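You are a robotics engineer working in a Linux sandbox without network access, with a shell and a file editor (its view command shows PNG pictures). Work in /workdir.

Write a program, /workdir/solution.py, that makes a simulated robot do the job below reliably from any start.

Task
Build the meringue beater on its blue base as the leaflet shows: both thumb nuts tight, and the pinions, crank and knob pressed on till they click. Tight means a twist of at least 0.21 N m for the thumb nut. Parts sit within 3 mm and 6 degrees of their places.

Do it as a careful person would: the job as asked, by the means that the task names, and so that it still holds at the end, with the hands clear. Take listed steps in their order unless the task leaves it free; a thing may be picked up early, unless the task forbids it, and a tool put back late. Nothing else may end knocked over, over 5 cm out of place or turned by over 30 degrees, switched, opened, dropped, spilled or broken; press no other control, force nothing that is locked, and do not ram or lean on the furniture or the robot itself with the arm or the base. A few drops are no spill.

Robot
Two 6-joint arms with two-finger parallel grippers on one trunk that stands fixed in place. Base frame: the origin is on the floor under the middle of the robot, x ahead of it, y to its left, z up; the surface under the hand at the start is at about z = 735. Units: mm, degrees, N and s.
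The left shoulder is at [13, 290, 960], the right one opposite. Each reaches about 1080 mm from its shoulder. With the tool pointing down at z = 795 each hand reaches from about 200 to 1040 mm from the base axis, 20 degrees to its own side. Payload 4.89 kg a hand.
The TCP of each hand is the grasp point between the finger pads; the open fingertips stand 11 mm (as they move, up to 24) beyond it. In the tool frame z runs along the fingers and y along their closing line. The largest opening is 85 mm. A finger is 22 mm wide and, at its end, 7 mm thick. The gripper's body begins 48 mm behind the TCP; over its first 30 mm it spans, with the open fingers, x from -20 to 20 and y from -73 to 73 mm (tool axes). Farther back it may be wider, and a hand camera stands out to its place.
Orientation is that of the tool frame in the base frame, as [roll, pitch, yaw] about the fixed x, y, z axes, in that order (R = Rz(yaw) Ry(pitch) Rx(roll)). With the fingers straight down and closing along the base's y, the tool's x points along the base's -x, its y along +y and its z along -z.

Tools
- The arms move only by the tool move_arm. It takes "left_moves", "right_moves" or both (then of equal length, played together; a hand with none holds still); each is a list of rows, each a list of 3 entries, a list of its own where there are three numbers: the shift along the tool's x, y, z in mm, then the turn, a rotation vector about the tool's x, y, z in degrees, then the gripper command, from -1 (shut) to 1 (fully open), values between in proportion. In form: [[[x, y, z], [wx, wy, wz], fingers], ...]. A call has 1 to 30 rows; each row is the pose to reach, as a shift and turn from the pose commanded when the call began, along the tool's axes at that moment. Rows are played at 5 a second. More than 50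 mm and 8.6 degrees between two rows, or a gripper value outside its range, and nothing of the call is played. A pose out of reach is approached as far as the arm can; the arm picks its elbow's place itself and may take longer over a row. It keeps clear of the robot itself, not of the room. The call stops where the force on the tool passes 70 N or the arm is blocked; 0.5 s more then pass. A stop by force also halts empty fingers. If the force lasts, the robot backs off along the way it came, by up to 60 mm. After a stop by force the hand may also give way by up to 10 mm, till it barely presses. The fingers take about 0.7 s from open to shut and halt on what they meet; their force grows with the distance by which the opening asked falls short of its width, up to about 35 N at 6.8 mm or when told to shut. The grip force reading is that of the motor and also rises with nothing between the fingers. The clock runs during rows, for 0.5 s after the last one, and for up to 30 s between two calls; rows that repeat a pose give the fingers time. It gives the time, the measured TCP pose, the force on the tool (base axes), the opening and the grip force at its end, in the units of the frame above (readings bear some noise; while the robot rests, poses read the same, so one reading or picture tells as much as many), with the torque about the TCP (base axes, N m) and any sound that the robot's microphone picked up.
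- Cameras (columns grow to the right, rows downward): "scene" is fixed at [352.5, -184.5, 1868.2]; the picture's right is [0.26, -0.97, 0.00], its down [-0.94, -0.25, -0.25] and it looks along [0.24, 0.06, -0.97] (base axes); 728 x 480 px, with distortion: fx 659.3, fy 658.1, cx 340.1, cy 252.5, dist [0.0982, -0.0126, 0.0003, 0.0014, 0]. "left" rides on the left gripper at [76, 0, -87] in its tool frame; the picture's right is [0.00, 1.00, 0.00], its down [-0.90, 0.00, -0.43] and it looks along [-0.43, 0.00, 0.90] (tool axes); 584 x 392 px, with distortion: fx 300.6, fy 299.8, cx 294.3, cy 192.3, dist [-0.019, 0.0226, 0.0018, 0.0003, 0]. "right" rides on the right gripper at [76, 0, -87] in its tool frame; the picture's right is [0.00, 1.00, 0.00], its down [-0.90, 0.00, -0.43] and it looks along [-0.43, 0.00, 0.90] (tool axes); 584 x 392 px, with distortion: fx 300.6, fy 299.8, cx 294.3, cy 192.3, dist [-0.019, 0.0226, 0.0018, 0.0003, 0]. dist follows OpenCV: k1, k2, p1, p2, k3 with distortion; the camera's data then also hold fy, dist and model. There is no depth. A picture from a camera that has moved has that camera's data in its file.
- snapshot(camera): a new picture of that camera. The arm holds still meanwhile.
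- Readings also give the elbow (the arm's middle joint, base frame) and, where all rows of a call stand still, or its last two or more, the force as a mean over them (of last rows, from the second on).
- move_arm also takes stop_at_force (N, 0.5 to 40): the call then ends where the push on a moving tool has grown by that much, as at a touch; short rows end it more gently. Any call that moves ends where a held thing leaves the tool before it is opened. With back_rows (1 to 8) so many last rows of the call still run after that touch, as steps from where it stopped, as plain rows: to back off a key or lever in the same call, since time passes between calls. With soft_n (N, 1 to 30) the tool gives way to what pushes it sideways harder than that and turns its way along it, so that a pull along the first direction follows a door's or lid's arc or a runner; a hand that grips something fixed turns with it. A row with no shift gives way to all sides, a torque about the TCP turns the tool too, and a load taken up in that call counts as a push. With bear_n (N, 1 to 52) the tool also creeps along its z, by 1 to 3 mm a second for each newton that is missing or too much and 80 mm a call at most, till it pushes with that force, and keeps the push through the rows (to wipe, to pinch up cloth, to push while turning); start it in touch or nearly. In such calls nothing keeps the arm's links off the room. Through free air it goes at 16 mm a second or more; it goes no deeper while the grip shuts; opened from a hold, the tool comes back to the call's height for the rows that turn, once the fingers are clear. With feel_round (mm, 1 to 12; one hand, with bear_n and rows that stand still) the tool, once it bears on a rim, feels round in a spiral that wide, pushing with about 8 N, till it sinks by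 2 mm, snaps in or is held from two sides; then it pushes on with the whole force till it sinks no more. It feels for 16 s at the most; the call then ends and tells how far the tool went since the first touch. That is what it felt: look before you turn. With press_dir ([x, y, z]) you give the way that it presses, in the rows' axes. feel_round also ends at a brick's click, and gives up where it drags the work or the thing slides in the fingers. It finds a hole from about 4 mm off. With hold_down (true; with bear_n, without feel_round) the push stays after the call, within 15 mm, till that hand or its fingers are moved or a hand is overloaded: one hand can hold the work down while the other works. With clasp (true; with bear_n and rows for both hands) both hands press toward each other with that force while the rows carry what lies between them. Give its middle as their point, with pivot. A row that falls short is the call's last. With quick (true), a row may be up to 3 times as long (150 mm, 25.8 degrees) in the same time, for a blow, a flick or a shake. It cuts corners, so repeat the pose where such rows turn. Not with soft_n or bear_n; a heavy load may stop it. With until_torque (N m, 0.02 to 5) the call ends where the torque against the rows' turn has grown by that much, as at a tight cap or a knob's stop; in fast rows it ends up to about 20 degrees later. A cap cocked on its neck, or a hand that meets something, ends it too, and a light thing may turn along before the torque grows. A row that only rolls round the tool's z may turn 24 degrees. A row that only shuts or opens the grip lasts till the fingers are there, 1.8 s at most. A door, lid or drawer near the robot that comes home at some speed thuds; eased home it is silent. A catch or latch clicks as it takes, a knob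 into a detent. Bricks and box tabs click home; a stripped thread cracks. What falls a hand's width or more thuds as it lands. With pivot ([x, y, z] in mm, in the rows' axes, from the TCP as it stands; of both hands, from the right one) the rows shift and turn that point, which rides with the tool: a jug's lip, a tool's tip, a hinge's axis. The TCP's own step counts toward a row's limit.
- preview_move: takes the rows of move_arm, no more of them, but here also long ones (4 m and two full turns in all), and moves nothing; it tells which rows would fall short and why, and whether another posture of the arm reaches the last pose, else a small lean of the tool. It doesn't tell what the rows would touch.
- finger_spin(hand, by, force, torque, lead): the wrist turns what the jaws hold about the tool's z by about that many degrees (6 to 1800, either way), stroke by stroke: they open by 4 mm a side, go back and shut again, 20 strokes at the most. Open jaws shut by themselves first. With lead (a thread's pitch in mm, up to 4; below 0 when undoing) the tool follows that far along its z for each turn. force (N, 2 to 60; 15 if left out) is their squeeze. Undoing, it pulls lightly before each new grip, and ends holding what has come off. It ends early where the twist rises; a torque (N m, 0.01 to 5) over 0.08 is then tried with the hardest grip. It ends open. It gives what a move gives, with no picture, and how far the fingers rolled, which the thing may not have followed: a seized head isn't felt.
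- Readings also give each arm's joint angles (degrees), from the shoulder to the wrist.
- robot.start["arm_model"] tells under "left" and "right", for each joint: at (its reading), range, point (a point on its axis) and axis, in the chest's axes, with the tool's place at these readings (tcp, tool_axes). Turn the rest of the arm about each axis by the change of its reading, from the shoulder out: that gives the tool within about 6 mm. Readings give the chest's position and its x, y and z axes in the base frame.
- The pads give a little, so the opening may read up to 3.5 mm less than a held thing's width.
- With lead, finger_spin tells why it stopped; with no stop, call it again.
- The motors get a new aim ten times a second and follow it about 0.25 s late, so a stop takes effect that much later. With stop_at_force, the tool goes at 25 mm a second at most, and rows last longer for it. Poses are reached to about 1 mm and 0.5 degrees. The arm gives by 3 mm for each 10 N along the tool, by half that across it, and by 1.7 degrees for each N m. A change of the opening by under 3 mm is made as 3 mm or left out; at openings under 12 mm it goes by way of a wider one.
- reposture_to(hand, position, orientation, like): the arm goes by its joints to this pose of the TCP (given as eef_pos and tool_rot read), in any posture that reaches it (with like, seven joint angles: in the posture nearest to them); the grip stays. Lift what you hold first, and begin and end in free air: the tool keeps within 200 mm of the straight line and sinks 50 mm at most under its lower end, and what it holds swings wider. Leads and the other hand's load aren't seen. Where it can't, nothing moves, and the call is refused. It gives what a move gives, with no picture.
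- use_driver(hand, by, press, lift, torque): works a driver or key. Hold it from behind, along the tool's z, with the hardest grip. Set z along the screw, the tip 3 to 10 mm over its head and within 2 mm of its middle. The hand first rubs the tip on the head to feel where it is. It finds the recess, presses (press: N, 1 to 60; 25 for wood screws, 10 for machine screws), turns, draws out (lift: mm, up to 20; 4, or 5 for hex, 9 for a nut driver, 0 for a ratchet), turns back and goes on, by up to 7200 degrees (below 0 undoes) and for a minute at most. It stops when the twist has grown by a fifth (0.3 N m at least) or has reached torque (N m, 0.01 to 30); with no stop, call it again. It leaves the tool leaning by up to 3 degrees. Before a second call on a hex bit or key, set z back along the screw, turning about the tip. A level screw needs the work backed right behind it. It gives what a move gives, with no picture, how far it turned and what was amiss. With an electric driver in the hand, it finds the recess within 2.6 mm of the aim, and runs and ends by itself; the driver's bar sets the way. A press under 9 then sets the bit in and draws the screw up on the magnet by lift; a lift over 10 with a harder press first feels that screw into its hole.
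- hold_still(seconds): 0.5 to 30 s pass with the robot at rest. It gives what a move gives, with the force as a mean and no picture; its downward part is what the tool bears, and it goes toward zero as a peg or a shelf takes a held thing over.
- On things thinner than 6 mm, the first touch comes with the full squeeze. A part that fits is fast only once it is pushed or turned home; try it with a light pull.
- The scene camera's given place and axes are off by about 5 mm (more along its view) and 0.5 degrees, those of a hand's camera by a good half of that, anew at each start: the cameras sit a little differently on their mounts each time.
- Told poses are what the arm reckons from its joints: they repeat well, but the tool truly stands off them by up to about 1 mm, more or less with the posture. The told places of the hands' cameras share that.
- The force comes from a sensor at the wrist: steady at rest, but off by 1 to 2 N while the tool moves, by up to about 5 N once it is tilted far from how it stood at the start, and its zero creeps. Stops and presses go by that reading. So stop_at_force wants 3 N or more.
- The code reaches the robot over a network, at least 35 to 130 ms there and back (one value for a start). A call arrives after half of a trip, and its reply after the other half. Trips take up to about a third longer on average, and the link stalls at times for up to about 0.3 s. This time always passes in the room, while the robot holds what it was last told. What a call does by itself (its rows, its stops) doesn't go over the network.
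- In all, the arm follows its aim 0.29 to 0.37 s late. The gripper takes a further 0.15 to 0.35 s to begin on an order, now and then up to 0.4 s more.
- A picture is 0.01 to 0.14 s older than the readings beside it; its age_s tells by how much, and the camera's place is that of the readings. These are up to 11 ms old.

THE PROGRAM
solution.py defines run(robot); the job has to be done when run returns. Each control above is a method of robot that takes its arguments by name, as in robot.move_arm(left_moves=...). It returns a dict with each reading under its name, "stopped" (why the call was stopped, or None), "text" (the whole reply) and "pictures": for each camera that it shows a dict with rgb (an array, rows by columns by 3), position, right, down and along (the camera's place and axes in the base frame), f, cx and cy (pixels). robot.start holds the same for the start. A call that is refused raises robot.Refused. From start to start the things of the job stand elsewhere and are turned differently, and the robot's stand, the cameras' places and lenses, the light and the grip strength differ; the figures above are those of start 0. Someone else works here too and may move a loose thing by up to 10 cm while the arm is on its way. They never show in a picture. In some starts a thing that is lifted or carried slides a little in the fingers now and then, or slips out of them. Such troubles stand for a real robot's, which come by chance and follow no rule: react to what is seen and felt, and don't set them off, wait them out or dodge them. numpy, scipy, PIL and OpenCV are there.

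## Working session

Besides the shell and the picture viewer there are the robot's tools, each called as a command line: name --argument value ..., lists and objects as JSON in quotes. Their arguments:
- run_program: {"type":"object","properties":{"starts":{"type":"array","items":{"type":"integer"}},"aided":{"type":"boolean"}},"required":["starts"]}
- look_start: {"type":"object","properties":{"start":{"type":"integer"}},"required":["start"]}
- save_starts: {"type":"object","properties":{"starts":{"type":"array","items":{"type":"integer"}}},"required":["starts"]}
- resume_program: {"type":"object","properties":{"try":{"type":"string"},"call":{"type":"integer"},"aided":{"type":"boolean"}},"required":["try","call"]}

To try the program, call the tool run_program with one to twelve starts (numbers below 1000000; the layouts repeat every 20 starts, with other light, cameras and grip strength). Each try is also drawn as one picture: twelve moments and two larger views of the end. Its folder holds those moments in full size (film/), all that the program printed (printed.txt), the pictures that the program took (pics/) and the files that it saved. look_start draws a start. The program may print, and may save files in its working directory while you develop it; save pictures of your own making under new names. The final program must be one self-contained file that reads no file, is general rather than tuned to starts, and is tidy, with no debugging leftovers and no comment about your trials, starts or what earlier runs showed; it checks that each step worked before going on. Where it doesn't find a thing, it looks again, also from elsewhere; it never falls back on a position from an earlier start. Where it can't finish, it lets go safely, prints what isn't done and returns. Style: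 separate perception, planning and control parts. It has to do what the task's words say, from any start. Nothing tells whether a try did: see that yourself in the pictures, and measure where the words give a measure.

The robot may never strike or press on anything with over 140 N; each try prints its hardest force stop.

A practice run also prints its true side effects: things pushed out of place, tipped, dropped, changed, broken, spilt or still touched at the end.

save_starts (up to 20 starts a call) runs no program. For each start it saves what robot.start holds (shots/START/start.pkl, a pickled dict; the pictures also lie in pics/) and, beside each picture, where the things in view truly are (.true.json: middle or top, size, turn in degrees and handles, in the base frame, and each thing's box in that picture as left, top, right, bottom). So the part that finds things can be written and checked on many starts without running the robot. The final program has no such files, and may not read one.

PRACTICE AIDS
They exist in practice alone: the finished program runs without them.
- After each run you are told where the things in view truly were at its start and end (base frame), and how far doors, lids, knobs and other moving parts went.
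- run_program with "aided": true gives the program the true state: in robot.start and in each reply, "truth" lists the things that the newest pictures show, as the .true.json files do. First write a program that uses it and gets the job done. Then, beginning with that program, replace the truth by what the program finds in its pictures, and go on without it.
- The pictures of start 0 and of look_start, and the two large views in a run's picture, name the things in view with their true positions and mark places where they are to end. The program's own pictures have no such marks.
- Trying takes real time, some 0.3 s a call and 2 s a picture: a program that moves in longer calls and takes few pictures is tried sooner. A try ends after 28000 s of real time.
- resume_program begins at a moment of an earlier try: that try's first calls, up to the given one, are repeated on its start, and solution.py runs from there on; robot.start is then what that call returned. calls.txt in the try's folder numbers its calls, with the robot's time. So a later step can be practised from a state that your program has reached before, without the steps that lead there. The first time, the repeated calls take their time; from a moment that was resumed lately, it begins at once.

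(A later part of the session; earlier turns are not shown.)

```bash
cd /workdir; for s in 8 13 1; do echo == $s; sed -n '/CARRY seal/,/seated deck/p' runs/016_start$s/log.txt | grep -v "detect\|refit\|track\|CARRY" | cut -c1-150 | head -16; done
```

```text
== 8
 183.9   took seal lean 0 l [921.2 109.4 761.9] w9.4 F[ 0.1  0.8 -1. ] load [872.6 110.6  -0.1] h-2.0 t0.1
 192.7    p21 in hand [ 0.9  0.  -1.2] [-0.  0. -0.] sup 0.72
 206.8    hooked l [777.9 -68.4 885.6] w9.4 F[0.8 0.1 2.7] load [818.4 -93.8 123.5] h148.1 t1.6
 208.8    touch short 3.6 l [777.9 -68.2 881.1] w9.7 F[0.3 0.4 0.7] load [819.  -94.1 120.5] h148.0 t0.1
 208.8   let go l [777.9 -68.2 881.1] w9.7 F[0.3 0.4 0.7] load [819.  -94.1 120.5] h148.0 t0.1
 214.2   p23 seated seal True [-0.2  0.1  1.1] tilt 1.8 yaw -119.7 sup 0.71 col 0.56 | true z 863 tilt 4
 243.3   took deck lean 0 r [ 879.1 -335.9  761.5] w14.4 F[0.2 0.2 0.8] load [ 890.8 -335.4    0.5] h-90.0 t0.1
 255.6    touch short 41.8 r [809.4 -94.9 932.1] w14.4 F[-0.7 -0.1 -1.6] load [821.1 -95.2 171.1] h-91.8 t0.2
 257.6    bear 10 {} r [809.5 -94.9 921.7] w14.4 F[-4.7 -0.5  0.2] load [821.2 -95.2 160.7] h-91.8 t0.1 
 267.3    STOP stopped in row 6 (right hand): it sank and bears again, or is held from two sides; the commanded pose is now the measured one 
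 267.3    bear 10 {'feel_round': 3} r [808.5 -95.8 893.8] w14.4 F[ 2.1  1.6 -1.5] load [821.1 -95.9 133.2] h-91.9 t2.1 stopped in row 6 (right hand): 
 267.3   let go r [808.5 -95.8 893.8] w14.4 F[ 2.1  1.6 -1.5] load [821.1 -95.9 133.2] h-91.9 t2.1
 272.6   p29 seated deck True [-0.4 -0.6  1.2] tilt 1.2 yaw 0.2 sup 0.75 col 0.62 | true z 885 tilt 2
== 13
 374.1   took seal lean 0 l [857.7 103.1 762.1] w8.4 F[-0.2 -0.1  0.3] load [894.9 135.1  -0.3] h-4.0 t0.2
 380.1    p44 in hand [-0.4 -0.1 -1.5] [ 0. -0. -0.] sup 0.70
 394.0    hooked l [763.8 -65.  886.2] w8.4 F[ 0.6 -0.6  3.8] load [804.4 -90.2 124. ] h-76.5 t1.7
 395.7    touch short 3.5 l [764.2 -65.  880.9] w8.7 F[-0.2  0.4  1.3] load [805.5 -90.6 120.3] h-76.6 t0.3
 395.7   let go l [764.2 -65.  880.9] w8.7 F[-0.2  0.4  1.3] load [805.5 -90.6 120.3] h-76.6 t0.3
 400.6   p46 seated seal True [-0.1  0.2  2.7] tilt 2.1 yaw 104.5 sup 0.84 col 0.62 | true z 863 tilt 3
 410.4   p48 seated seal True [-0.3 -1.   2.8] tilt 3.0 yaw 103.2 sup 0.87 col 0.59 | true z 863 tilt 3
 410.4 ANEW seal
 428.6   took seal lean 0 r [ 815.9 -139.4  884.4] w8.7 F[-0.9 -1.   0. ] load [806.2 -91.5 122.8] h-78.1 t3.1
 429.8    p50 in hand [-0.9 -0.3  0.1] [-0.  0.  0.] sup 0.74
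 439.4    hooked r [ 816.  -142.5  886.7] w8.7 F[-0.1  0.8  5.5] load [806.1 -95.1 125.2] h-78.3 t1.6
 440.9    touch short 7.9 r [ 816.  -142.7  884.9] w8.4 F[-0.6  0.2 -0.9] load [806.  -94.8 124.3] h-78.3 t0.7
 442.8    bear 10 {} r [ 816.1 -142.3  884.9] w8.4 F[-0.1 -0.4  6.8] load [806.3 -94.3 124.5] h-78.3 t0.4 
 447.7    STOP stopped in row 6 (right hand): it sank and bears again, or is held from two sides; the commanded pose is now the measured one 
 447.7    bear 10 {'feel_round': 3} r [ 815.  -141.5  879.2] w8.4 F[-0.2 -0.5 -2.1] load [806.6 -92.7 119.8] h-78.7 t2.9 stopped in row 6 (right hand)
 447.7   let go r [ 815.  -141.5  879.2] w8.4 F[-0.2 -0.5 -2.1] load [806.6 -92.7 119.8] h-78.7 t2.9
== 1
 162.5   took seal lean 0 l [639.  380.1 761.4] w9.2 F[-0.7  0.1  0.7] load [673.  345.2   0.5] h-0.3 t0.2
 168.8    p19 in hand [ 0.1  0.  -1.1] [ 0. -0.  0.] sup 0.66
 182.5    hooked l [735.8 -66.9 884.9] w9.2 F[0.7 0.3 2.7] load [ 759.7 -108.4  123.7] h-14.5 t1.4
 184.2   let go l [735.6 -66.8 880.5] w9.2 F[-0.9  0.7  6.7] load [ 759.9 -108.9  120.7] h-14.5 t0.2
 189.4   p21 seated seal True [-0.   0.3  1.5] tilt 2.0 yaw 74.6 sup 0.72 col 0.58 | true z 863 tilt 3
 198.9   p23 seated seal True [0.8 0.1 2.6] tilt 3.0 yaw 75.1 sup 0.86 col 0.60 | true z 863 tilt 3
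 198.9 ANEW seal
 217.0   took seal lean 0 r [713.7 -97.6 884.6] w9.7 F[0.1 0.3 0.4] load [ 760.6 -109.4  122.6] h-14.4 t3.0
 218.5    p25 in hand [ 0.5 -0.4  1.7] [-0.  0.  0.] sup 0.71
 228.3    hooked r [712.7 -98.4 892.3] w9.7 F[1.4 1.2 6. ] load [ 758.6 -108.9  125.6] h-14.4 t1.7
 229.5    touch short 8.8 r [712.9 -98.3 891.4] w9.7 F[ 1.5 -0.4 -0.7] load [ 759.2 -109.   125.3] h-14.3 t0.9
 231.4    bear 10 {} r [712.4 -98.3 890.9] w9.7 F[-0.5  0.3  8.2] load [ 759.  -109.3  125.3] h-14.4 t0.5 
 238.9    STOP stopped in row 6 (right hand): it sank and bears again, or is held from two sides; the commanded pose is now the measured one 
 238.9    bear 10 {'feel_round': 3} r [712.  -99.5 883.9] w9.7 F[ 1.  -0.1 -1.6] load [ 759.6 -109.6  119.7] h-13.7 t1.5 stopped in row 6 (right hand)
 238.9   let go r [712.  -99.5 883.9] w9.7 F[ 1.  -0.1 -1.6] load [ 759.6 -109.6  119.7] h-13.7 t1.5
 243.9   p26 seated seal True [ 0.7  0.  -0.6] tilt 1.8 yaw 75.8 sup 0.69 col 0.58 | true z 863 tilt 3
```

```bash
cd /workdir && wc -l src/*.py
```

```text
    13 src/00_head.py
   234 src/10_geometry.py
   281 src/20_parts.py
   233 src/30_vision.py
   228 src/35_survey.py
   196 src/37_scene.py
   210 src/40_planning.py
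   204 src/45_moves.py
   121 src/50_control.py
   467 src/60_job.py
  2187 total
```

```bash
cd /workdir && cat src/60_job.py
```

```text
# ----------------------------------------------------------------------------
# The job: look, take, set in, check
# ----------------------------------------------------------------------------

SURVEY_X, SURVEY_Y, SURVEY_Z = (400, 620, 840), 230, 1060
ATTEMPTS = 10


class Job:
    def __init__(self, robot):
        self.robot, self.scene = robot, Scene()
        self.hands = [Hand(robot, 'left', 1), Hand(robot, 'right', -1)]
        self.arms = [hand.arm for hand in self.hands]
        self.goal = pose()      # of the latest way that a hand set out on
        self.surveys = 0
        self.finished = []      # the steps whose part has clicked or come tight
        self.done = []

    # -- getting about --

    def hand_of(self, move):
        return self.hands[self.arms.index(move.arm)]

    def travel(self, hand, goal, opening):
        self.goal = goal
        if opening < hand.opening:
            hand.set_jaws(opening)
        rows = route(self.scene, hand.arm, hand.tool, goal, hand.width, hand.load, hand.held)
        if rows is None:
            raise Trouble(f'the {hand.name} hand has no free way')
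        hand.follow(rows)
        hand.set_jaws(opening)

    def park(self, hand):
        home = shift(310, 450 * hand.arm.side, 1080) @ turn(y=180)
        if hand.off(home) > 10:
            self.travel(hand, home, FULL_OPENING)

    def go(self, hand, goal, opening):
        """Brings a hand to a pose, once the other one is out of its way."""
        for other in self.hands:
            if other is not hand:
                self.park(other)
        self.travel(hand, goal, opening)

    def back_off(self, hand):
        """Draws the open hand back along its fingers."""
        away = hand.arm.backed_off(hand.tool)
        hand.play(hand.rows_to(hand.arm.nearest(hand.tool @ shift(z=-STRAIGHT)), 5))
        hand.move(away, 12)

    # -- looking --

    def look(self, body, distance, hand=None, count=1):
        """Pictures of a body from about that distance, from different sides."""
        marks = apply(body.pose, body.kind.shape.skin[::len(body.kind.shape.skin) // 30 + 1])
        ignore = self.scene.beater if body.kind is BASE else [body]
        options = [(cost + 6 * (hand not in (None, each)), each, tool) for each in self.hands
                   for cost, tool in viewpoints(self.scene, each.arm, body.middle, distance, marks, ignore)]
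        pictures = []
        for _, each, tool in sorted(options, key=lambda option: option[0]):
            eye = (tool @ each.mount)[:3, 3]
            if len(pictures) < count and all(norm(eye - picture.eye) > 0.4 * distance for picture in pictures):
                if route(self.scene, each.arm, each.tool, tool, FULL_OPENING):
                    self.go(each, tool, FULL_OPENING)
                    pictures.append(each.shoot())
                    hand = each
        if not pictures:
            raise Trouble(f'no camera gets a view of the {body.kind.name}')
        return pictures

    def locate(self, body, hand=None):
        """Looks closely at a body on the bench, and round about if it has gone. Returns the pictures."""
        if body.kind is BASE:
            return self.find_beater(hand)
        near = 130 + 0.55 * body.kind.shape.size
        for distance in (near, 300, near):
            pictures = self.look(body, distance, hand, count=2)
            T, before = find_near(self.scene, body, pictures, self.scene.others(body)), body.middle
            if T is not None:
                self.scene.put(body, T)
                if distance == near and norm(body.middle - before) < 40:
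                    return pictures
            elif distance != near:
                break
        self.scene.forget(body)
        raise Trouble(f'the {body.kind.name} is not where it was')

    def bench_pictures(self):
        """Pictures of the whole bench from above, with the hands turned differently each time."""
        roll, pictures = (0, 60, -60)[self.surveys % 3], []
        self.surveys += 1
        for hand in self.hands:
            shots = []
            for x in SURVEY_X:
                tool = shift(x, SURVEY_Y * hand.arm.side, SURVEY_Z) @ turn(z=roll * hand.arm.side) @ turn(y=180)
                self.go(hand, hand.arm.nearest(tool), FULL_OPENING)
                shots.append(hand.shoot())
            pictures += hand.calibrate(shots)
        return pictures

    def pick_out(self, kind, overview):
        """Adds to the scene the lacking things of a kind that an overview shows; doubtful ones after a closer look."""
        scene, looked_at = self.scene, []
        for score, T in detect(overview, kind, scene.bodies):
            body = Body(kind, T)
            if scene.lacks(kind) and score >= 0.6 * kind.sure and not overlaps(body, scene.bodies + looked_at):
                if score < kind.sure and len(looked_at) < 3:
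                    looked_at.append(body)
                    T = find_near(scene, body, self.look(body, 230, count=2), scene.bodies)
                elif score < kind.sure:
                    break
                if T is not None:
                    scene.put(body, T)

    def survey(self):
        """Looks for everything that is lacking."""
        scene = self.scene
        try:
            scene.floor = BENCH_Z + scene.unknown_height()
            pictures = self.bench_pictures()
            if scene.lacks(LEAFLET):
                scene.bench = find_bench(Overview(pictures, *WHOLE_AREA))
            for kind in filter(scene.lacks, SEARCH_ORDER):
                scene.floor = BENCH_Z + scene.unknown_height()
                self.pick_out(kind, scene.overview(pictures, *WHOLE_AREA, scene.bodies))
        finally:
            scene.floor = BENCH_Z
        return pictures

    def find_beater(self, hand=None):
        """Finds the beater after it has been moved."""
        pictures = self.look(self.scene.base, 330, hand, count=2)
        if not (find_beater(self.scene, pictures) or track_beater(self.scene, pictures)):
            raise Trouble('the beater is not where it was')
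        return pictures

    def sight(self, hand, step=None):
        """Checks, from where the hand is, how its load and the beater stand."""
        picture, scene = hand.shoot(), self.scene
        if hand.load:
            hand.held = seen_in_hand(picture, hand.load.kind, hand.held, hand.grip.point)
            hand.load.pose = hand.tool @ hand.held
        if step and not track_beater(scene, [picture], scene.built.get(step.host)):
            if not find_beater(scene, [picture]):
                scene.beater_lost = True
                raise Trouble('the beater is not where it was')

    # -- handling --

    def grasp(self, hand, move):
        """Finds the body of a planned move precisely and shuts the hand on it."""
        scene, body, grip = self.scene, move.body, move.grip
        pictures = self.locate(body, hand)
        pick = stance(scene, hand.arm, body, Spot(body.pose), grip)[1]
        if pick is None or body.loose and not lifts_freely(scene, body):
            raise Trouble(f'the {body.kind.name} cannot be taken that way')
        self.go(hand, hand.arm.backed_off(pick), grip.opening)
        motion = refit_loose(scene, body, hand.shoot(), pictures)
        if motion is None:
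            raise Trouble(f'the {body.kind.name} has moved')
        body.pose, pick = motion @ body.pose, motion @ pick
        self.close_in(hand, pick, grip)
        hand.take(body, grip.spun(inverse(pick) @ body.pose))

    def close_in(self, hand, tool, grip):
        """Brings the open fingers round a part, feeling its way."""
        hand.grip = grip
        if hand.feel(tool @ shift(z=-STRAIGHT), 5) > 3 or hand.feel(tool, 3) > 2.5:
            raise Trouble('the fingers met something on their way in')

    def carry(self, move, step=None):
        """Takes a part and sets it down on the bench or into the beater."""
        hand = self.hand_of(move)
        self.grasp(hand, move)
        hand.move(hand.arm.nearest(shift(z=20) @ hand.tool), 4)
        if move.spot.seat:
            self.set_in(hand, step, self.hover_over_seat(hand, step))
        else:
            self.set_down(hand, move.spot)

    def hover(self, hand, spot, height):
        """Brings the load over a spot. Returns the turn about its axis with which it goes there."""
        tool = stance(self.scene, hand.arm, hand.load, spot, hand.grip)[1]
        if tool is None:
            raise Trouble(f'the {hand.load.kind.name} cannot be set down that way')
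        aim = tool @ hand.grip.held
        self.go(hand, hand.arm.nearest(shift(z=height) @ aim @ inverse(hand.held)), 0)
        return inverse(spot.pose) @ aim

    def hover_over_seat(self, hand, step):
        """The same for the load's seat, which it follows if the beater has been moved."""
        for _ in range(3):
            seat = self.scene.seat(step)
            spin = self.hover(hand, Spot(seat, step.rise, seat=True), max(step.rise + 22, 205 - step.seat[2]))
            self.sight(hand, step)
            if norm((self.scene.seat(step) - seat)[:3, 3]) < 10:
                return spin
        raise Trouble('the beater does not stand still')

    def set_down(self, hand, spot):
        body = hand.load
        aim = spot.pose @ self.hover(hand, spot, 45)
        self.sight(hand)
        hand.feel(shift(z=8) @ aim @ inverse(hand.held), 5)
        hand.feel(shift(z=-3) @ aim @ inverse(hand.held), 1.5, 4)
        if body.pose[2, 3] > aim[2, 3] + 12:
            raise Trouble('something lies where the part was to be set down')
        hand.let_go()
        self.scene.put(body, aim if spot.settled is None else spot.settled)
        self.back_off(hand)

    def set_in(self, hand, step, spin):
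        """Lowers the held part onto its seat and lets go of it."""
        body = hand.load
        try:
            if not any(self.lower(hand, step, spin) for _ in range(3)):
                raise Trouble(f'the {step.name} does not go in')
        except Slip:
            body.pose = self.scene.seat(step) @ spin
        hand.let_go()
        self.scene.build_in(step, body)
        self.back_off(hand)

    def lower(self, hand, step, spin):
        """One go at sinking the held part from just above the beater. Returns whether it sank."""
        def tool(height):
            return shift(z=height) @ self.scene.seat(step) @ spin @ inverse(hand.held)

        def height():
            return (hand.load.pose - self.scene.seat(step))[2, 3]

        hand.feel(tool(step.rise), 5)
        self.sight(hand, step)
        if step.hook:
            self.hook_on(hand, tool(0))
        else:
            hand.feel(tool(step.rise - 3))
        hand.feel(tool(-3), 2 if step.rise < 70 else 4)
        for options in ({}, {'feel_round': 3}):
            if height() > step.slack:
                hand.bear(10, **options)
        if height() <= step.slack:
            return True
        hand.feel(shift(z=step.rise - height()) @ hand.tool, 3, 15)
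        return False

    def hook_on(self, hand, seated):
        """Catches the jar's rim with the far side of the slanted seal, draws it close and lays the seal flat."""
        centre = (seated @ hand.held)[:3, 3]
        far = unit((centre - apply(seated @ hand.held, hand.grip.point)) * (1, 1, 0))

        def tool(out, up, slant):
            slanted = about(centre + SEAL_RADIUS * far, turn(*(slant * np.cross(UP, far))))
            return shift(*(out * far + up * UP)) @ slanted @ seated

        hand.feel(tool(3, 11, 6))
        hand.feel(tool(3, 2.8, 6), 1.5, 3)
        for out, up, slant in ((-1.7, 2.8, 6), (-1.7, 2.2, 3.5), (-1.7, 1.5, 1.5)):
            hand.feel(tool(out, up, slant), 1, 8)

    def reach_for(self, step, choice):
        """Brings a hand to just above a part on the beater. Returns the hand, its pose on the part, and the grip."""
        body = self.scene.built[step.name]
        move = plan_hold(self.scene, self.arms, step, choice)
        if move is None:
            raise Trouble(f'no hand reaches the {step.name}')
        hand, before = self.hand_of(move), body.pose
        self.go(hand, hand.arm.backed_off(move.pick), move.grip.opening)
        self.sight(hand, step)
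        if norm((body.pose - before)[:3, 3]) > 10:
            raise Trouble('the beater has moved')
        return hand, shift(*(body.pose - before)[:3, 3]) @ move.pick, move.grip

    def set_in_anew(self, step):
        """Takes a part that has stuck on its way down, and lowers it again."""
        hand, tool, grip = self.reach_for(step, step.kind.grips)
        body = self.scene.built[step.name]
        self.close_in(hand, tool, grip)
        hand.take(body, grip.spun(inverse(tool) @ body.pose))
        self.scene.take_out(step)
        self.set_in(hand, step, turn(z=heading(body.pose) - heading(self.scene.base.pose) if body.kind.round else 0))
        return hand

    def check_seated(self, hand, step, slack):
        """Looks whether a step's part sits in its place, at most `slack` too high. Raises if it has gone."""
        scene, body = self.scene, self.scene.built[step.name]
        if shows_built(scene, step, [hand.shoot()]) and sits_well(scene, step, slack):
            return True
        pictures = self.look(body, 150 + 0.55 * body.kind.shape.size, hand, count=2)
        if not track_beater(scene, pictures):
            pictures = self.find_beater(hand)
        if not shows_built(scene, step, pictures):
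            scene.take_out(step)
            scene.put(body, fallen(body))
            raise Trouble(f'the {step.name} is not on the beater')
        return sits_well(scene, step, slack)

    def press(self, step):
        hand, tool, _ = self.reach_for(step, [step.press])
        hand.feel(tool @ shift(z=-10), 5)
        hand.feel(tool @ shift(z=6), 1.5)
        if hand.off(tool) > 5:
            raise Trouble(f'the fingertips missed the {step.name}')
        hand.press_home()
        self.back_off(hand)
        if not any(each.clicked for each in self.hands):
            raise Trouble(f'the {step.name} did not click')
        return hand

    def screw(self, step):
        hand, tool, grip = self.reach_for(step, [step.screw])
        self.close_in(hand, tool, grip)
        tight = any(hand.spin(720) for _ in range(6))
        body = self.scene.built[step.name]
        body.pose = shift(z=(hand.tool - tool)[2, 3]) @ body.pose
        self.back_off(hand)
        if not tight:
            raise Trouble(f'the {step.name} did not come tight')
        return hand

    # -- the steps --

    def take_stock(self):
        """Finds all things, and which side of the base is its front."""
        pictures = self.survey()
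        if any(self.scene.lacks(kind) for kind in SEARCH_ORDER):
            pictures += self.survey()
        if self.scene.lacks(BASE):
            raise Trouble('the base is not to be found')
        base = self.scene.base
        evidence = front_evidence(base, pictures, self.scene.others(base))
        if abs(evidence) < 0.2:
            evidence += front_evidence(base, self.look(base, 240, count=3), self.scene.others(base))
        if evidence < 0:
            base.pose = base.pose @ turn(z=180)

    def bring_within_reach(self):
        """Draws the base nearer where the hands could not press or screw on it."""
        scene = self.scene
        goal = tow_goal(scene, self.arms)
        for _ in range(5):
            move = out_of_reach(self.arms, scene.base.pose) > 0 and plan_tow(scene, self.arms, goal)
            if not move:
                break
            hand, way = self.hand_of(move), (move.spot.pose - scene.base.pose)[:3, 3]
            self.grasp(hand, move)
            hand.feel(shift(*way) @ hand.tool, 2, 35)
            hand.let_go()
            self.back_off(hand)
            self.find_beater(hand)

    def make_room(self):
        """Moves the parts that the growing beater would hem in."""
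        for body in hemmed_in(self.scene, self.arms):
            move = move_aside(self.scene, self.arms, body)
            if move:
                self.carry(move)

    def bring(self, step):
        """Brings a step's part to its seat, by way of the bench where need be. Returns the hand that did."""
        scene = self.scene
        for _ in range(6):
            move = plan_step(scene, self.arms, step)
            if move:
                self.carry(move, step)
                if move.spot.seat:
                    return self.hand_of(move)
            elif scene.lacks(step.kind):
                self.survey()
                if scene.lacks(step.kind):
                    break
            else:
                self.locate(next(body for body in scene.all(step.kind) if body.loose))
        raise Trouble(f'the {step.kind.name} cannot be found or taken')

    def fit_part(self, step):
        """Does one step of the leaflet, or what is left of it."""
        hand = None if step.name in self.scene.built else self.bring(step)
        if step not in self.finished:
            if not self.check_seated(hand or self.hands[0], step, step.slack + 1.5):
                if not self.check_seated(self.set_in_anew(step), step, step.slack + 2.5):
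                    raise Trouble(f'the {step.name} does not sit in its place')
            if not (step.press or step.screw):
                return
            hand = self.press(step) if step.press else self.screw(step)
            self.finished.append(step)
        if not self.check_seated(hand or self.hands[0], step, 3.5):
            self.finished.remove(step)
            raise Trouble(f'the {step.name} is not down on its seat')

    def put_away(self, hand):
        """Sets the held part down on a free place of the bench."""
        hand.feel(hand.arm.nearest(shift(z=25) @ hand.tool), 4, 15)
        spots = [(stance(self.scene, hand.arm, hand.load, spot, hand.grip)[0] + spot.risk, spot)
                 for spot in bench_spots(self.scene, hand.load)]
        if not spots:
            raise Trouble('there is no free place on the bench')
        self.set_down(hand, min(spots, key=lambda option: option[0])[1])

    def recover(self):
        """Leaves both hands empty and clear of things, and finds what has been lost."""
        scene = self.scene
        for hand in self.hands:
            body = hand.load
            if body and body.loose and hand.holds(hand.grip):
                self.put_away(hand)
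            elif body:
                hand.let_go()
                if body.loose:
                    scene.put(body, fallen(body))
            if min(gaps(scene, hand.arm, hand.tool[None], hand.width, leeway=5))[0] < 15:
                hand.set_jaws(max(hand.grip.opening if hand.grip else 0, hand.opening))
                self.back_off(hand)
            if body and body.loose:
                self.locate(body, hand)
        if scene.beater_lost:
            self.find_beater()
            scene.beater_lost = False

    def persist(self, action, *arguments):
        """Tries an action again and again, tidying up after each trouble and shunning what led to it."""
        self.scene.shunned.clear()
        for attempt in range(ATTEMPTS):
            try:
                if attempt:
                    self.recover()
                return action(*arguments)
            except (Trouble, self.robot.Refused) as trouble:
                reason = str(trouble)
                print(f'Trouble: {reason}.')
                self.scene.shunned.append(self.goal)
        raise Trouble(reason)

    def build(self):
        self.persist(self.take_stock)
        self.persist(self.bring_within_reach)
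        with suppress(Trouble):
            self.persist(self.make_room)
        for step in STEPS:
            for hand in self.hands:
                hand.clicked = False
            self.persist(self.fit_part, step)
            self.done.append(step)

    def stand_clear(self):
        """Leaves both hands empty and out of the way. A part that finds no better place is set straight down."""
        with suppress(Trouble):
            self.persist(self.recover)
        for hand in self.hands:
            with suppress(Trouble):
                if hand.load:
                    hand.feel(shift(z=BENCH_Z - hand.tool[2, 3]) @ hand.tool)
                    hand.let_go()
                    self.back_off(hand)
                self.persist(self.park, hand)


def run(robot):
    job = Job(robot)
    try:
        job.build()
    except Trouble as trouble:
        print(f'Gave up: {trouble}.')
    job.stand_clear()
    missing = [step.name for step in STEPS if step not in job.done]
    print(f'Not done: {", ".join(missing)}.' if missing else 'The beater is built.')
```

```bash
cd /workdir && cat src/37_scene.py src/50_control.py
```

```text
# ----------------------------------------------------------------------------
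# Perception, part 3: keeping track of where everything is
# ----------------------------------------------------------------------------

SEARCH_ORDER = (LEAFLET, BASE, DECK, RACK, SEAL, GEAR, BRIDGE, JAR, NUT, PINION, WHISK, CRANK, BLOCK, KNOB)
MOVED_BY = 110.0            # someone may move a thing this far


class Scene:
    """What is believed about the bench and the things on it."""

    def __init__(self):
        self.bench = Bench(*WHOLE_AREA)
        self.bodies = []
        self.built = {}             # the body that fills each step so far
        self.beater_lost = False
        self.floor = BENCH_Z        # the height that the arms stay above
        self.shunned = []           # tool poses at which something has just gone wrong

    def all(self, kind):
        return [body for body in self.bodies if body.kind is kind]

    def lacks(self, kind):
        return len(self.all(kind)) < kind.count

    def others(self, body):
        carrier = BRIDGE_REST if body.kind is BRIDGE else None
        return [other for other in self.bodies if other is not body and other.kind is not carrier]

    @property
    def base(self):
        return self.all(BASE)[0]

    @property
    def beater(self):
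        return [self.base, *self.built.values()]

    def unknown_height(self):
        """The height of the tallest thing that has not been found."""
        return max([kind.shape.bounds[1][2] for kind in (BASE, JAR, WHISK, RACK) if self.lacks(kind)] + [0])

    def put(self, body, T):
        """Notes that a body has been seen on the bench at T."""
        body.pose, body.built_in = T, body.kind is BASE
        if body not in self.bodies:
            self.bodies.append(body)
        if body.kind is BRIDGE and T[2, 3] > BENCH_Z + 10:
            self.bodies = [other for other in self.bodies if other.kind is not BRIDGE_REST]
            self.bodies.append(Body(BRIDGE_REST, T @ shift(z=-16)))

    def forget(self, body):
        if body.loose:
            self.bodies.remove(body)

    def build_in(self, step, body):
        body.built_in, self.built[step.name] = True, body

    def take_out(self, step):
        self.built.pop(step.name).built_in = False

    def move_beater(self, motion):
        for body in self.beater:
            body.pose = motion @ body.pose

    def seat(self, step):
        """The pose that a step's part has in the beater as it stands."""
        T = self.base.pose @ shift(*step.seat)
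        if step.host:
            host_seat = next(other.seat for other in STEPS if other.name == step.host)
            T[:2, 3] = apply(self.built[step.host].pose, np.subtract(step.seat, host_seat))[:2]
        return T

    def overview(self, pictures, low, high, known):
        """The pictures laid over an area, with the known bodies left out."""
        overview = Overview(pictures, np.maximum(low, self.bench.low), np.minimum(high, self.bench.high))
        if not self.lacks(LEAFLET):
            overview.confine(self.bench)
        for body in known:
            overview.hide(body)
        return overview


def find_near(scene, body, pictures, others):
    """The pose at which the pictures show a body on the bench near its last place, or None."""
    reach = MOVED_BY + body.kind.shape.size / 2
    overview = scene.overview(pictures, body.middle[:2] - reach, body.middle[:2] + reach, others)
    found = [T for score, T in detect(overview, body.kind, others)
             if score >= 0.88 * body.kind.sure and not overlaps(Body(body.kind, T), others)]
    return found[0] if found else None


def refit_loose(scene, body, picture, earlier):
    """The small motion that brings a loose body onto a new picture, or None if it is not there."""
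    others = scene.others(body)
    backing, T = settle(body.kind, body.pose, [picture], others, radius=4.5)
    if backing < 0.25 or norm(Body(body.kind, T).middle - body.middle) > 4:
        return None
    return fit([Body(body.kind, T)], [picture] + earlier, resting_freedom(body.kind, T), others) @ T @ inverse(body.pose)


def track_beater(scene, pictures, host=None):
    """Fits the beater, and then one of its parts, to the pictures. Returns whether it is there."""
    base = scene.base
    scene.move_beater(shift(*base.pose[:2, 3], BENCH_Z) @ turn(z=heading(base.pose)) @ inverse(base.pose))
    loose = [body for body in scene.bodies if body not in scene.beater]
    firm = [body for body in scene.beater if body.kind in (BASE, DECK, BRIDGE)]
    rest = [body for body in scene.bodies if body not in firm]
    motion = fit(firm, pictures, np.array([2, 2, 0.6, 0.05, 0.05, 1.5]), rest, reaches=(6, 4, 3, 2, 1.5, 1.5))
    moved = [Body(body.kind, motion @ body.pose) for body in scene.beater]
    backing = max(support(body.kind, body.pose, pictures, [b for b in moved if b is not body] + loose)
                  for body in moved if body.kind in (BASE, DECK))
    if backing < 0.4:
        return False
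    scene.move_beater(motion)
    if host:
        host.pose = refit_built(scene, host, pictures, np.array([1, 1, 0.3, 0.3, 0.3, 6 if host.kind is CRANK else 0.5]))
    return True


def find_beater(scene, pictures):
    """Finds the beater anew after it has been moved. Returns whether that worked."""
    base = scene.base
    loose = [body for body in scene.bodies if body not in scene.beater]
    reach = MOVED_BY + base.kind.shape.size / 2
    overview = scene.overview(pictures, base.middle[:2] - reach, base.middle[:2] + reach, loose)
    for _, T in detect(overview, BASE, loose)[:3]:
        turned = heading(T) - heading(base.pose)
        motion = T @ turn(z=wrap(turned, 180) - turned) @ inverse(base.pose)
        scene.move_beater(motion)
        if track_beater(scene, pictures):
            return True
        scene.move_beater(inverse(motion))
    return False


def refit_built(scene, body, pictures, freedom):
    """The pose that the pictures give for a part in the beater."""
    others, T = scene.others(body), body.pose
    centre = apply(T, (0, 0, 118 if body.kind is WHISK else body.kind.shape.middle[2]))
    if body.kind.round and body.kind.rests[0].period:
        T = search(body.kind, T, pictures, others, 1.5, np.arange(0, body.kind.rests[0].period, 3))[0]
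    return fit([Body(body.kind, T)], pictures, freedom, others, centre=centre) @ T


def colour_share(scene, body, pictures):
    """How much of a body's visible skin shows its colour; 1 for kinds that have no clear one."""
    if body.kind.colour in ('glass', 'rough'):
        return 1.0
    skin, values = apply(body.pose, body.kind.shape.skin), [0.0]
    for picture in pictures:
        layer = colour_layers(picture, wood_colour(picture))[body.kind.colour]
        values += list(picture.sample(layer, picture.project(skin)[None])[0][picture.visible(skin, scene.bodies)])
    return np.mean(values)


def shows_built(scene, step, pictures):
    """Whether the pictures show a step's part on the beater. Where they do, its pose is brought up to date."""
    body = scene.built[step.name]
    before, body.pose = body.pose, refit_built(scene, body, pictures, np.array([1, 1, 2, 1, 1, 2]))
    if min(support(body.kind, body.pose, pictures, scene.others(body)), colour_share(scene, body, pictures)) > 0.2:
        return True
    body.pose = before
    return False


def sits_well(scene, step, slack):
    """Whether a step's part is in its place, at most `slack` too high."""
    T = scene.built[step.name].pose
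    x, y, z = (T - scene.seat(step))[:3, 3]
    return np.hypot(x, y) < 3 and z < slack and tilt(T) < (2 if step.hook else 5)


def fallen(body):
    """A first guess at the pose of a body that has left the hand."""
    rest = max(body.kind.rests, key=lambda rest: rest.pose[2, :3] @ body.pose[2, :3])
    return shift(*body.middle[:2], BENCH_Z) @ rest.pose


def seen_in_hand(picture, kind, held, grip_point):
    """The pose in the tool frame of a held part. It changes only where the picture clearly shows
    that the part has slid or swung between the pads."""
    T, across = picture.tool @ held, picture.tool[:3, 1]
    centre, down = apply(T, grip_point), -unit(UP - across * across[2])
    slides = np.array([a * down + b * np.cross(down, across) for a in np.arange(-3, 10.1, 0.5) for b in range(-5, 6)])
    options = [(support(kind, T, [picture]) + 0.08, T)]
    for swings, play, doubt in (((0,), 0.01, 0), ((-20, -14, -9, -5, 5, 9, 14, 20), 1.5, 0.15)):
        guesses = []
        for swing in swings:
            swung = about(centre, turn(*(swing * across))) @ T
            scores = edge_scores(picture, kind, swung, (), slides, 0.8, 300)[0] - 0.01 * norm(slides)
            guesses.append((scores.max(), shift(*slides[scores.argmax()]) @ swung))
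        guess = max(guesses, key=lambda option: option[0])[1]
        fitted = fit([Body(kind, guess)], [picture], np.array([0.8, 0.2, 0.8, 0.05, play, 0.05]),
                     reaches=(3, 2, 1.5, 1.5), axes=picture.tool[:3, :3], centre=centre) @ guess
        options.append((support(kind, fitted, [picture]) - doubt, fitted))
    return inverse(picture.tool) @ max(options, key=lambda option: option[0])[1]
# ----------------------------------------------------------------------------
# Control: one arm with its gripper and camera
# ----------------------------------------------------------------------------

ROWS_PER_CALL = 30
TOUCH = 6.0                 # N; a guarded move ends at this push
PRESS_FORCES = (20, 30, 40, 47, 52)
NUT_TORQUE, NUT_PITCH = 0.3, 1.25


class Trouble(Exception):
    """Something did not go as planned."""


class Slip(Trouble):
    """What the hand held has left it."""


class Hand:
    def __init__(self, robot, name, side):
        self.robot, self.name, self.arm = robot, name, Arm(side)
        self.mount, self.mount_quality = NOMINAL_MOUNT, 0.0
        self.load = self.grip = self.held = None
        self.clicked = False
        self.read(robot.start)
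        self.opening = FULL_OPENING

    def read(self, reply):
        angles = reply[f'{self.name}_tool_rot']
        self.tool = pose(reply[f'{self.name}_eef_pos'], Rotation.from_euler('xyz', angles, degrees=True).as_matrix())
        self.width = reply[f'{self.name}_width']
        self.force = np.array(reply[f'{self.name}_ft_force'])
        self.stopped = reply.get('stopped')
        self.clicked |= any(sound in str(reply.get('heard')) for sound in ('snap', 'click'))
        if self.load:
            self.load.pose = self.tool @ self.held

    def holds(self, grip):
        return max(grip.width - 4, 1) < self.width < grip.width + 3

    def play(self, poses, **options):
        """Moves through closely spaced poses. Returns whether it got to the last one."""
        fingers = float(np.clip(2 * self.opening / FULL_OPENING - 1, -1, 1))
        for first in range(0, len(poses), ROWS_PER_CALL):
            steps = [inverse(self.tool) @ T for T in poses[first:first + ROWS_PER_CALL]]
            rows = [[step[:3, 3].tolist(), rotation_vector(step).tolist(), fingers] for step in steps]
            self.read(self.robot.move_arm(**{f'{self.name}_moves': rows}, **options))
            if self.load and not self.holds(self.grip):
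                raise Slip(f'the {self.load.kind.name} slipped out of the fingers')
            if self.stopped:
                return False
        return True

    def rows_to(self, target, step):
        way = inverse(self.tool) @ target
        count = int(max(norm(way[:3, 3]) / step, norm(rotation_vector(way)) / ROW_TURN)) + 1
        return [blend(self.tool, target, (k + 1) / count) for k in range(count)]

    def off(self, target):
        return norm((target - self.tool)[:3, 3])

    def follow(self, rows):
        """Moves through rows that should touch nothing, and comes to rest."""
        arrived = self.play(rows + rows[-1:])
        if arrived and self.off(rows[-1]) > 1.5:
            arrived = self.play([self.tool] * 2) and self.play(self.rows_to(rows[-1], 8))
        if not arrived or self.off(rows[-1]) > 4:
            raise Trouble(f'the {self.name} hand was held up on its way')

    def move(self, target, step=8.0):
        self.follow(self.rows_to(target, step))

    def feel(self, target, step=4.0, force=TOUCH):
        """Moves straight toward a pose until it touches something. Returns how far short it stays."""
        self.play(self.rows_to(target, step) + [target], stop_at_force=force)
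        return self.off(target)

    def bear(self, force, rows=6, **options):
        """Pushes straight down with a force."""
        self.play([self.tool] * rows, bear_n=force, press_dir=(-UP @ self.tool[:3, :3]).tolist(), **options)

    def set_jaws(self, opening):
        if abs(opening - self.opening) > 1:
            self.opening = opening
            self.play([self.tool] * 3)

    def take(self, body, grip):
        """Shuts the fingers on a body, which centres it between them."""
        x, _, z = apply(inverse(self.tool) @ body.pose, grip.point) - apply(grip.held, grip.point)
        self.set_jaws(0)
        if not self.holds(grip):
            raise Trouble(f'the fingers missed the {body.kind.name}')
        self.load, self.grip, self.held = body, grip, shift(x, 0, z) @ grip.held

    def let_go(self):
        self.load = None
        self.set_jaws(self.grip.opening)

    def press_home(self):
        """Pushes harder and harder until something has clicked."""
        for force in PRESS_FORCES:
            self.bear(force, rows=8)
            if self.clicked:
                break

    def spin(self, degrees):
        """Screws down what lies between the fingers. Returns whether it came tight."""
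        self.read(self.robot.finger_spin(hand=self.name, by=degrees, force=15, torque=NUT_TORQUE, lead=NUT_PITCH))
        self.opening = self.width
        return 'torque' in (self.stopped or '')

    def shoot(self):
        data = self.robot.snapshot(camera=self.name)['pictures'][self.name]
        return Picture(data, self.tool, self.mount, self.width)

    def calibrate(self, pictures):
        """Learns how the camera sits from pictures of the open hand, and returns them corrected."""
        mount, quality = find_mount([picture.data for picture in pictures])
        if quality > self.mount_quality:
            self.mount, self.mount_quality = mount, quality
        return [Picture(picture.data, picture.tool, self.mount, picture.opening) for picture in pictures]
```

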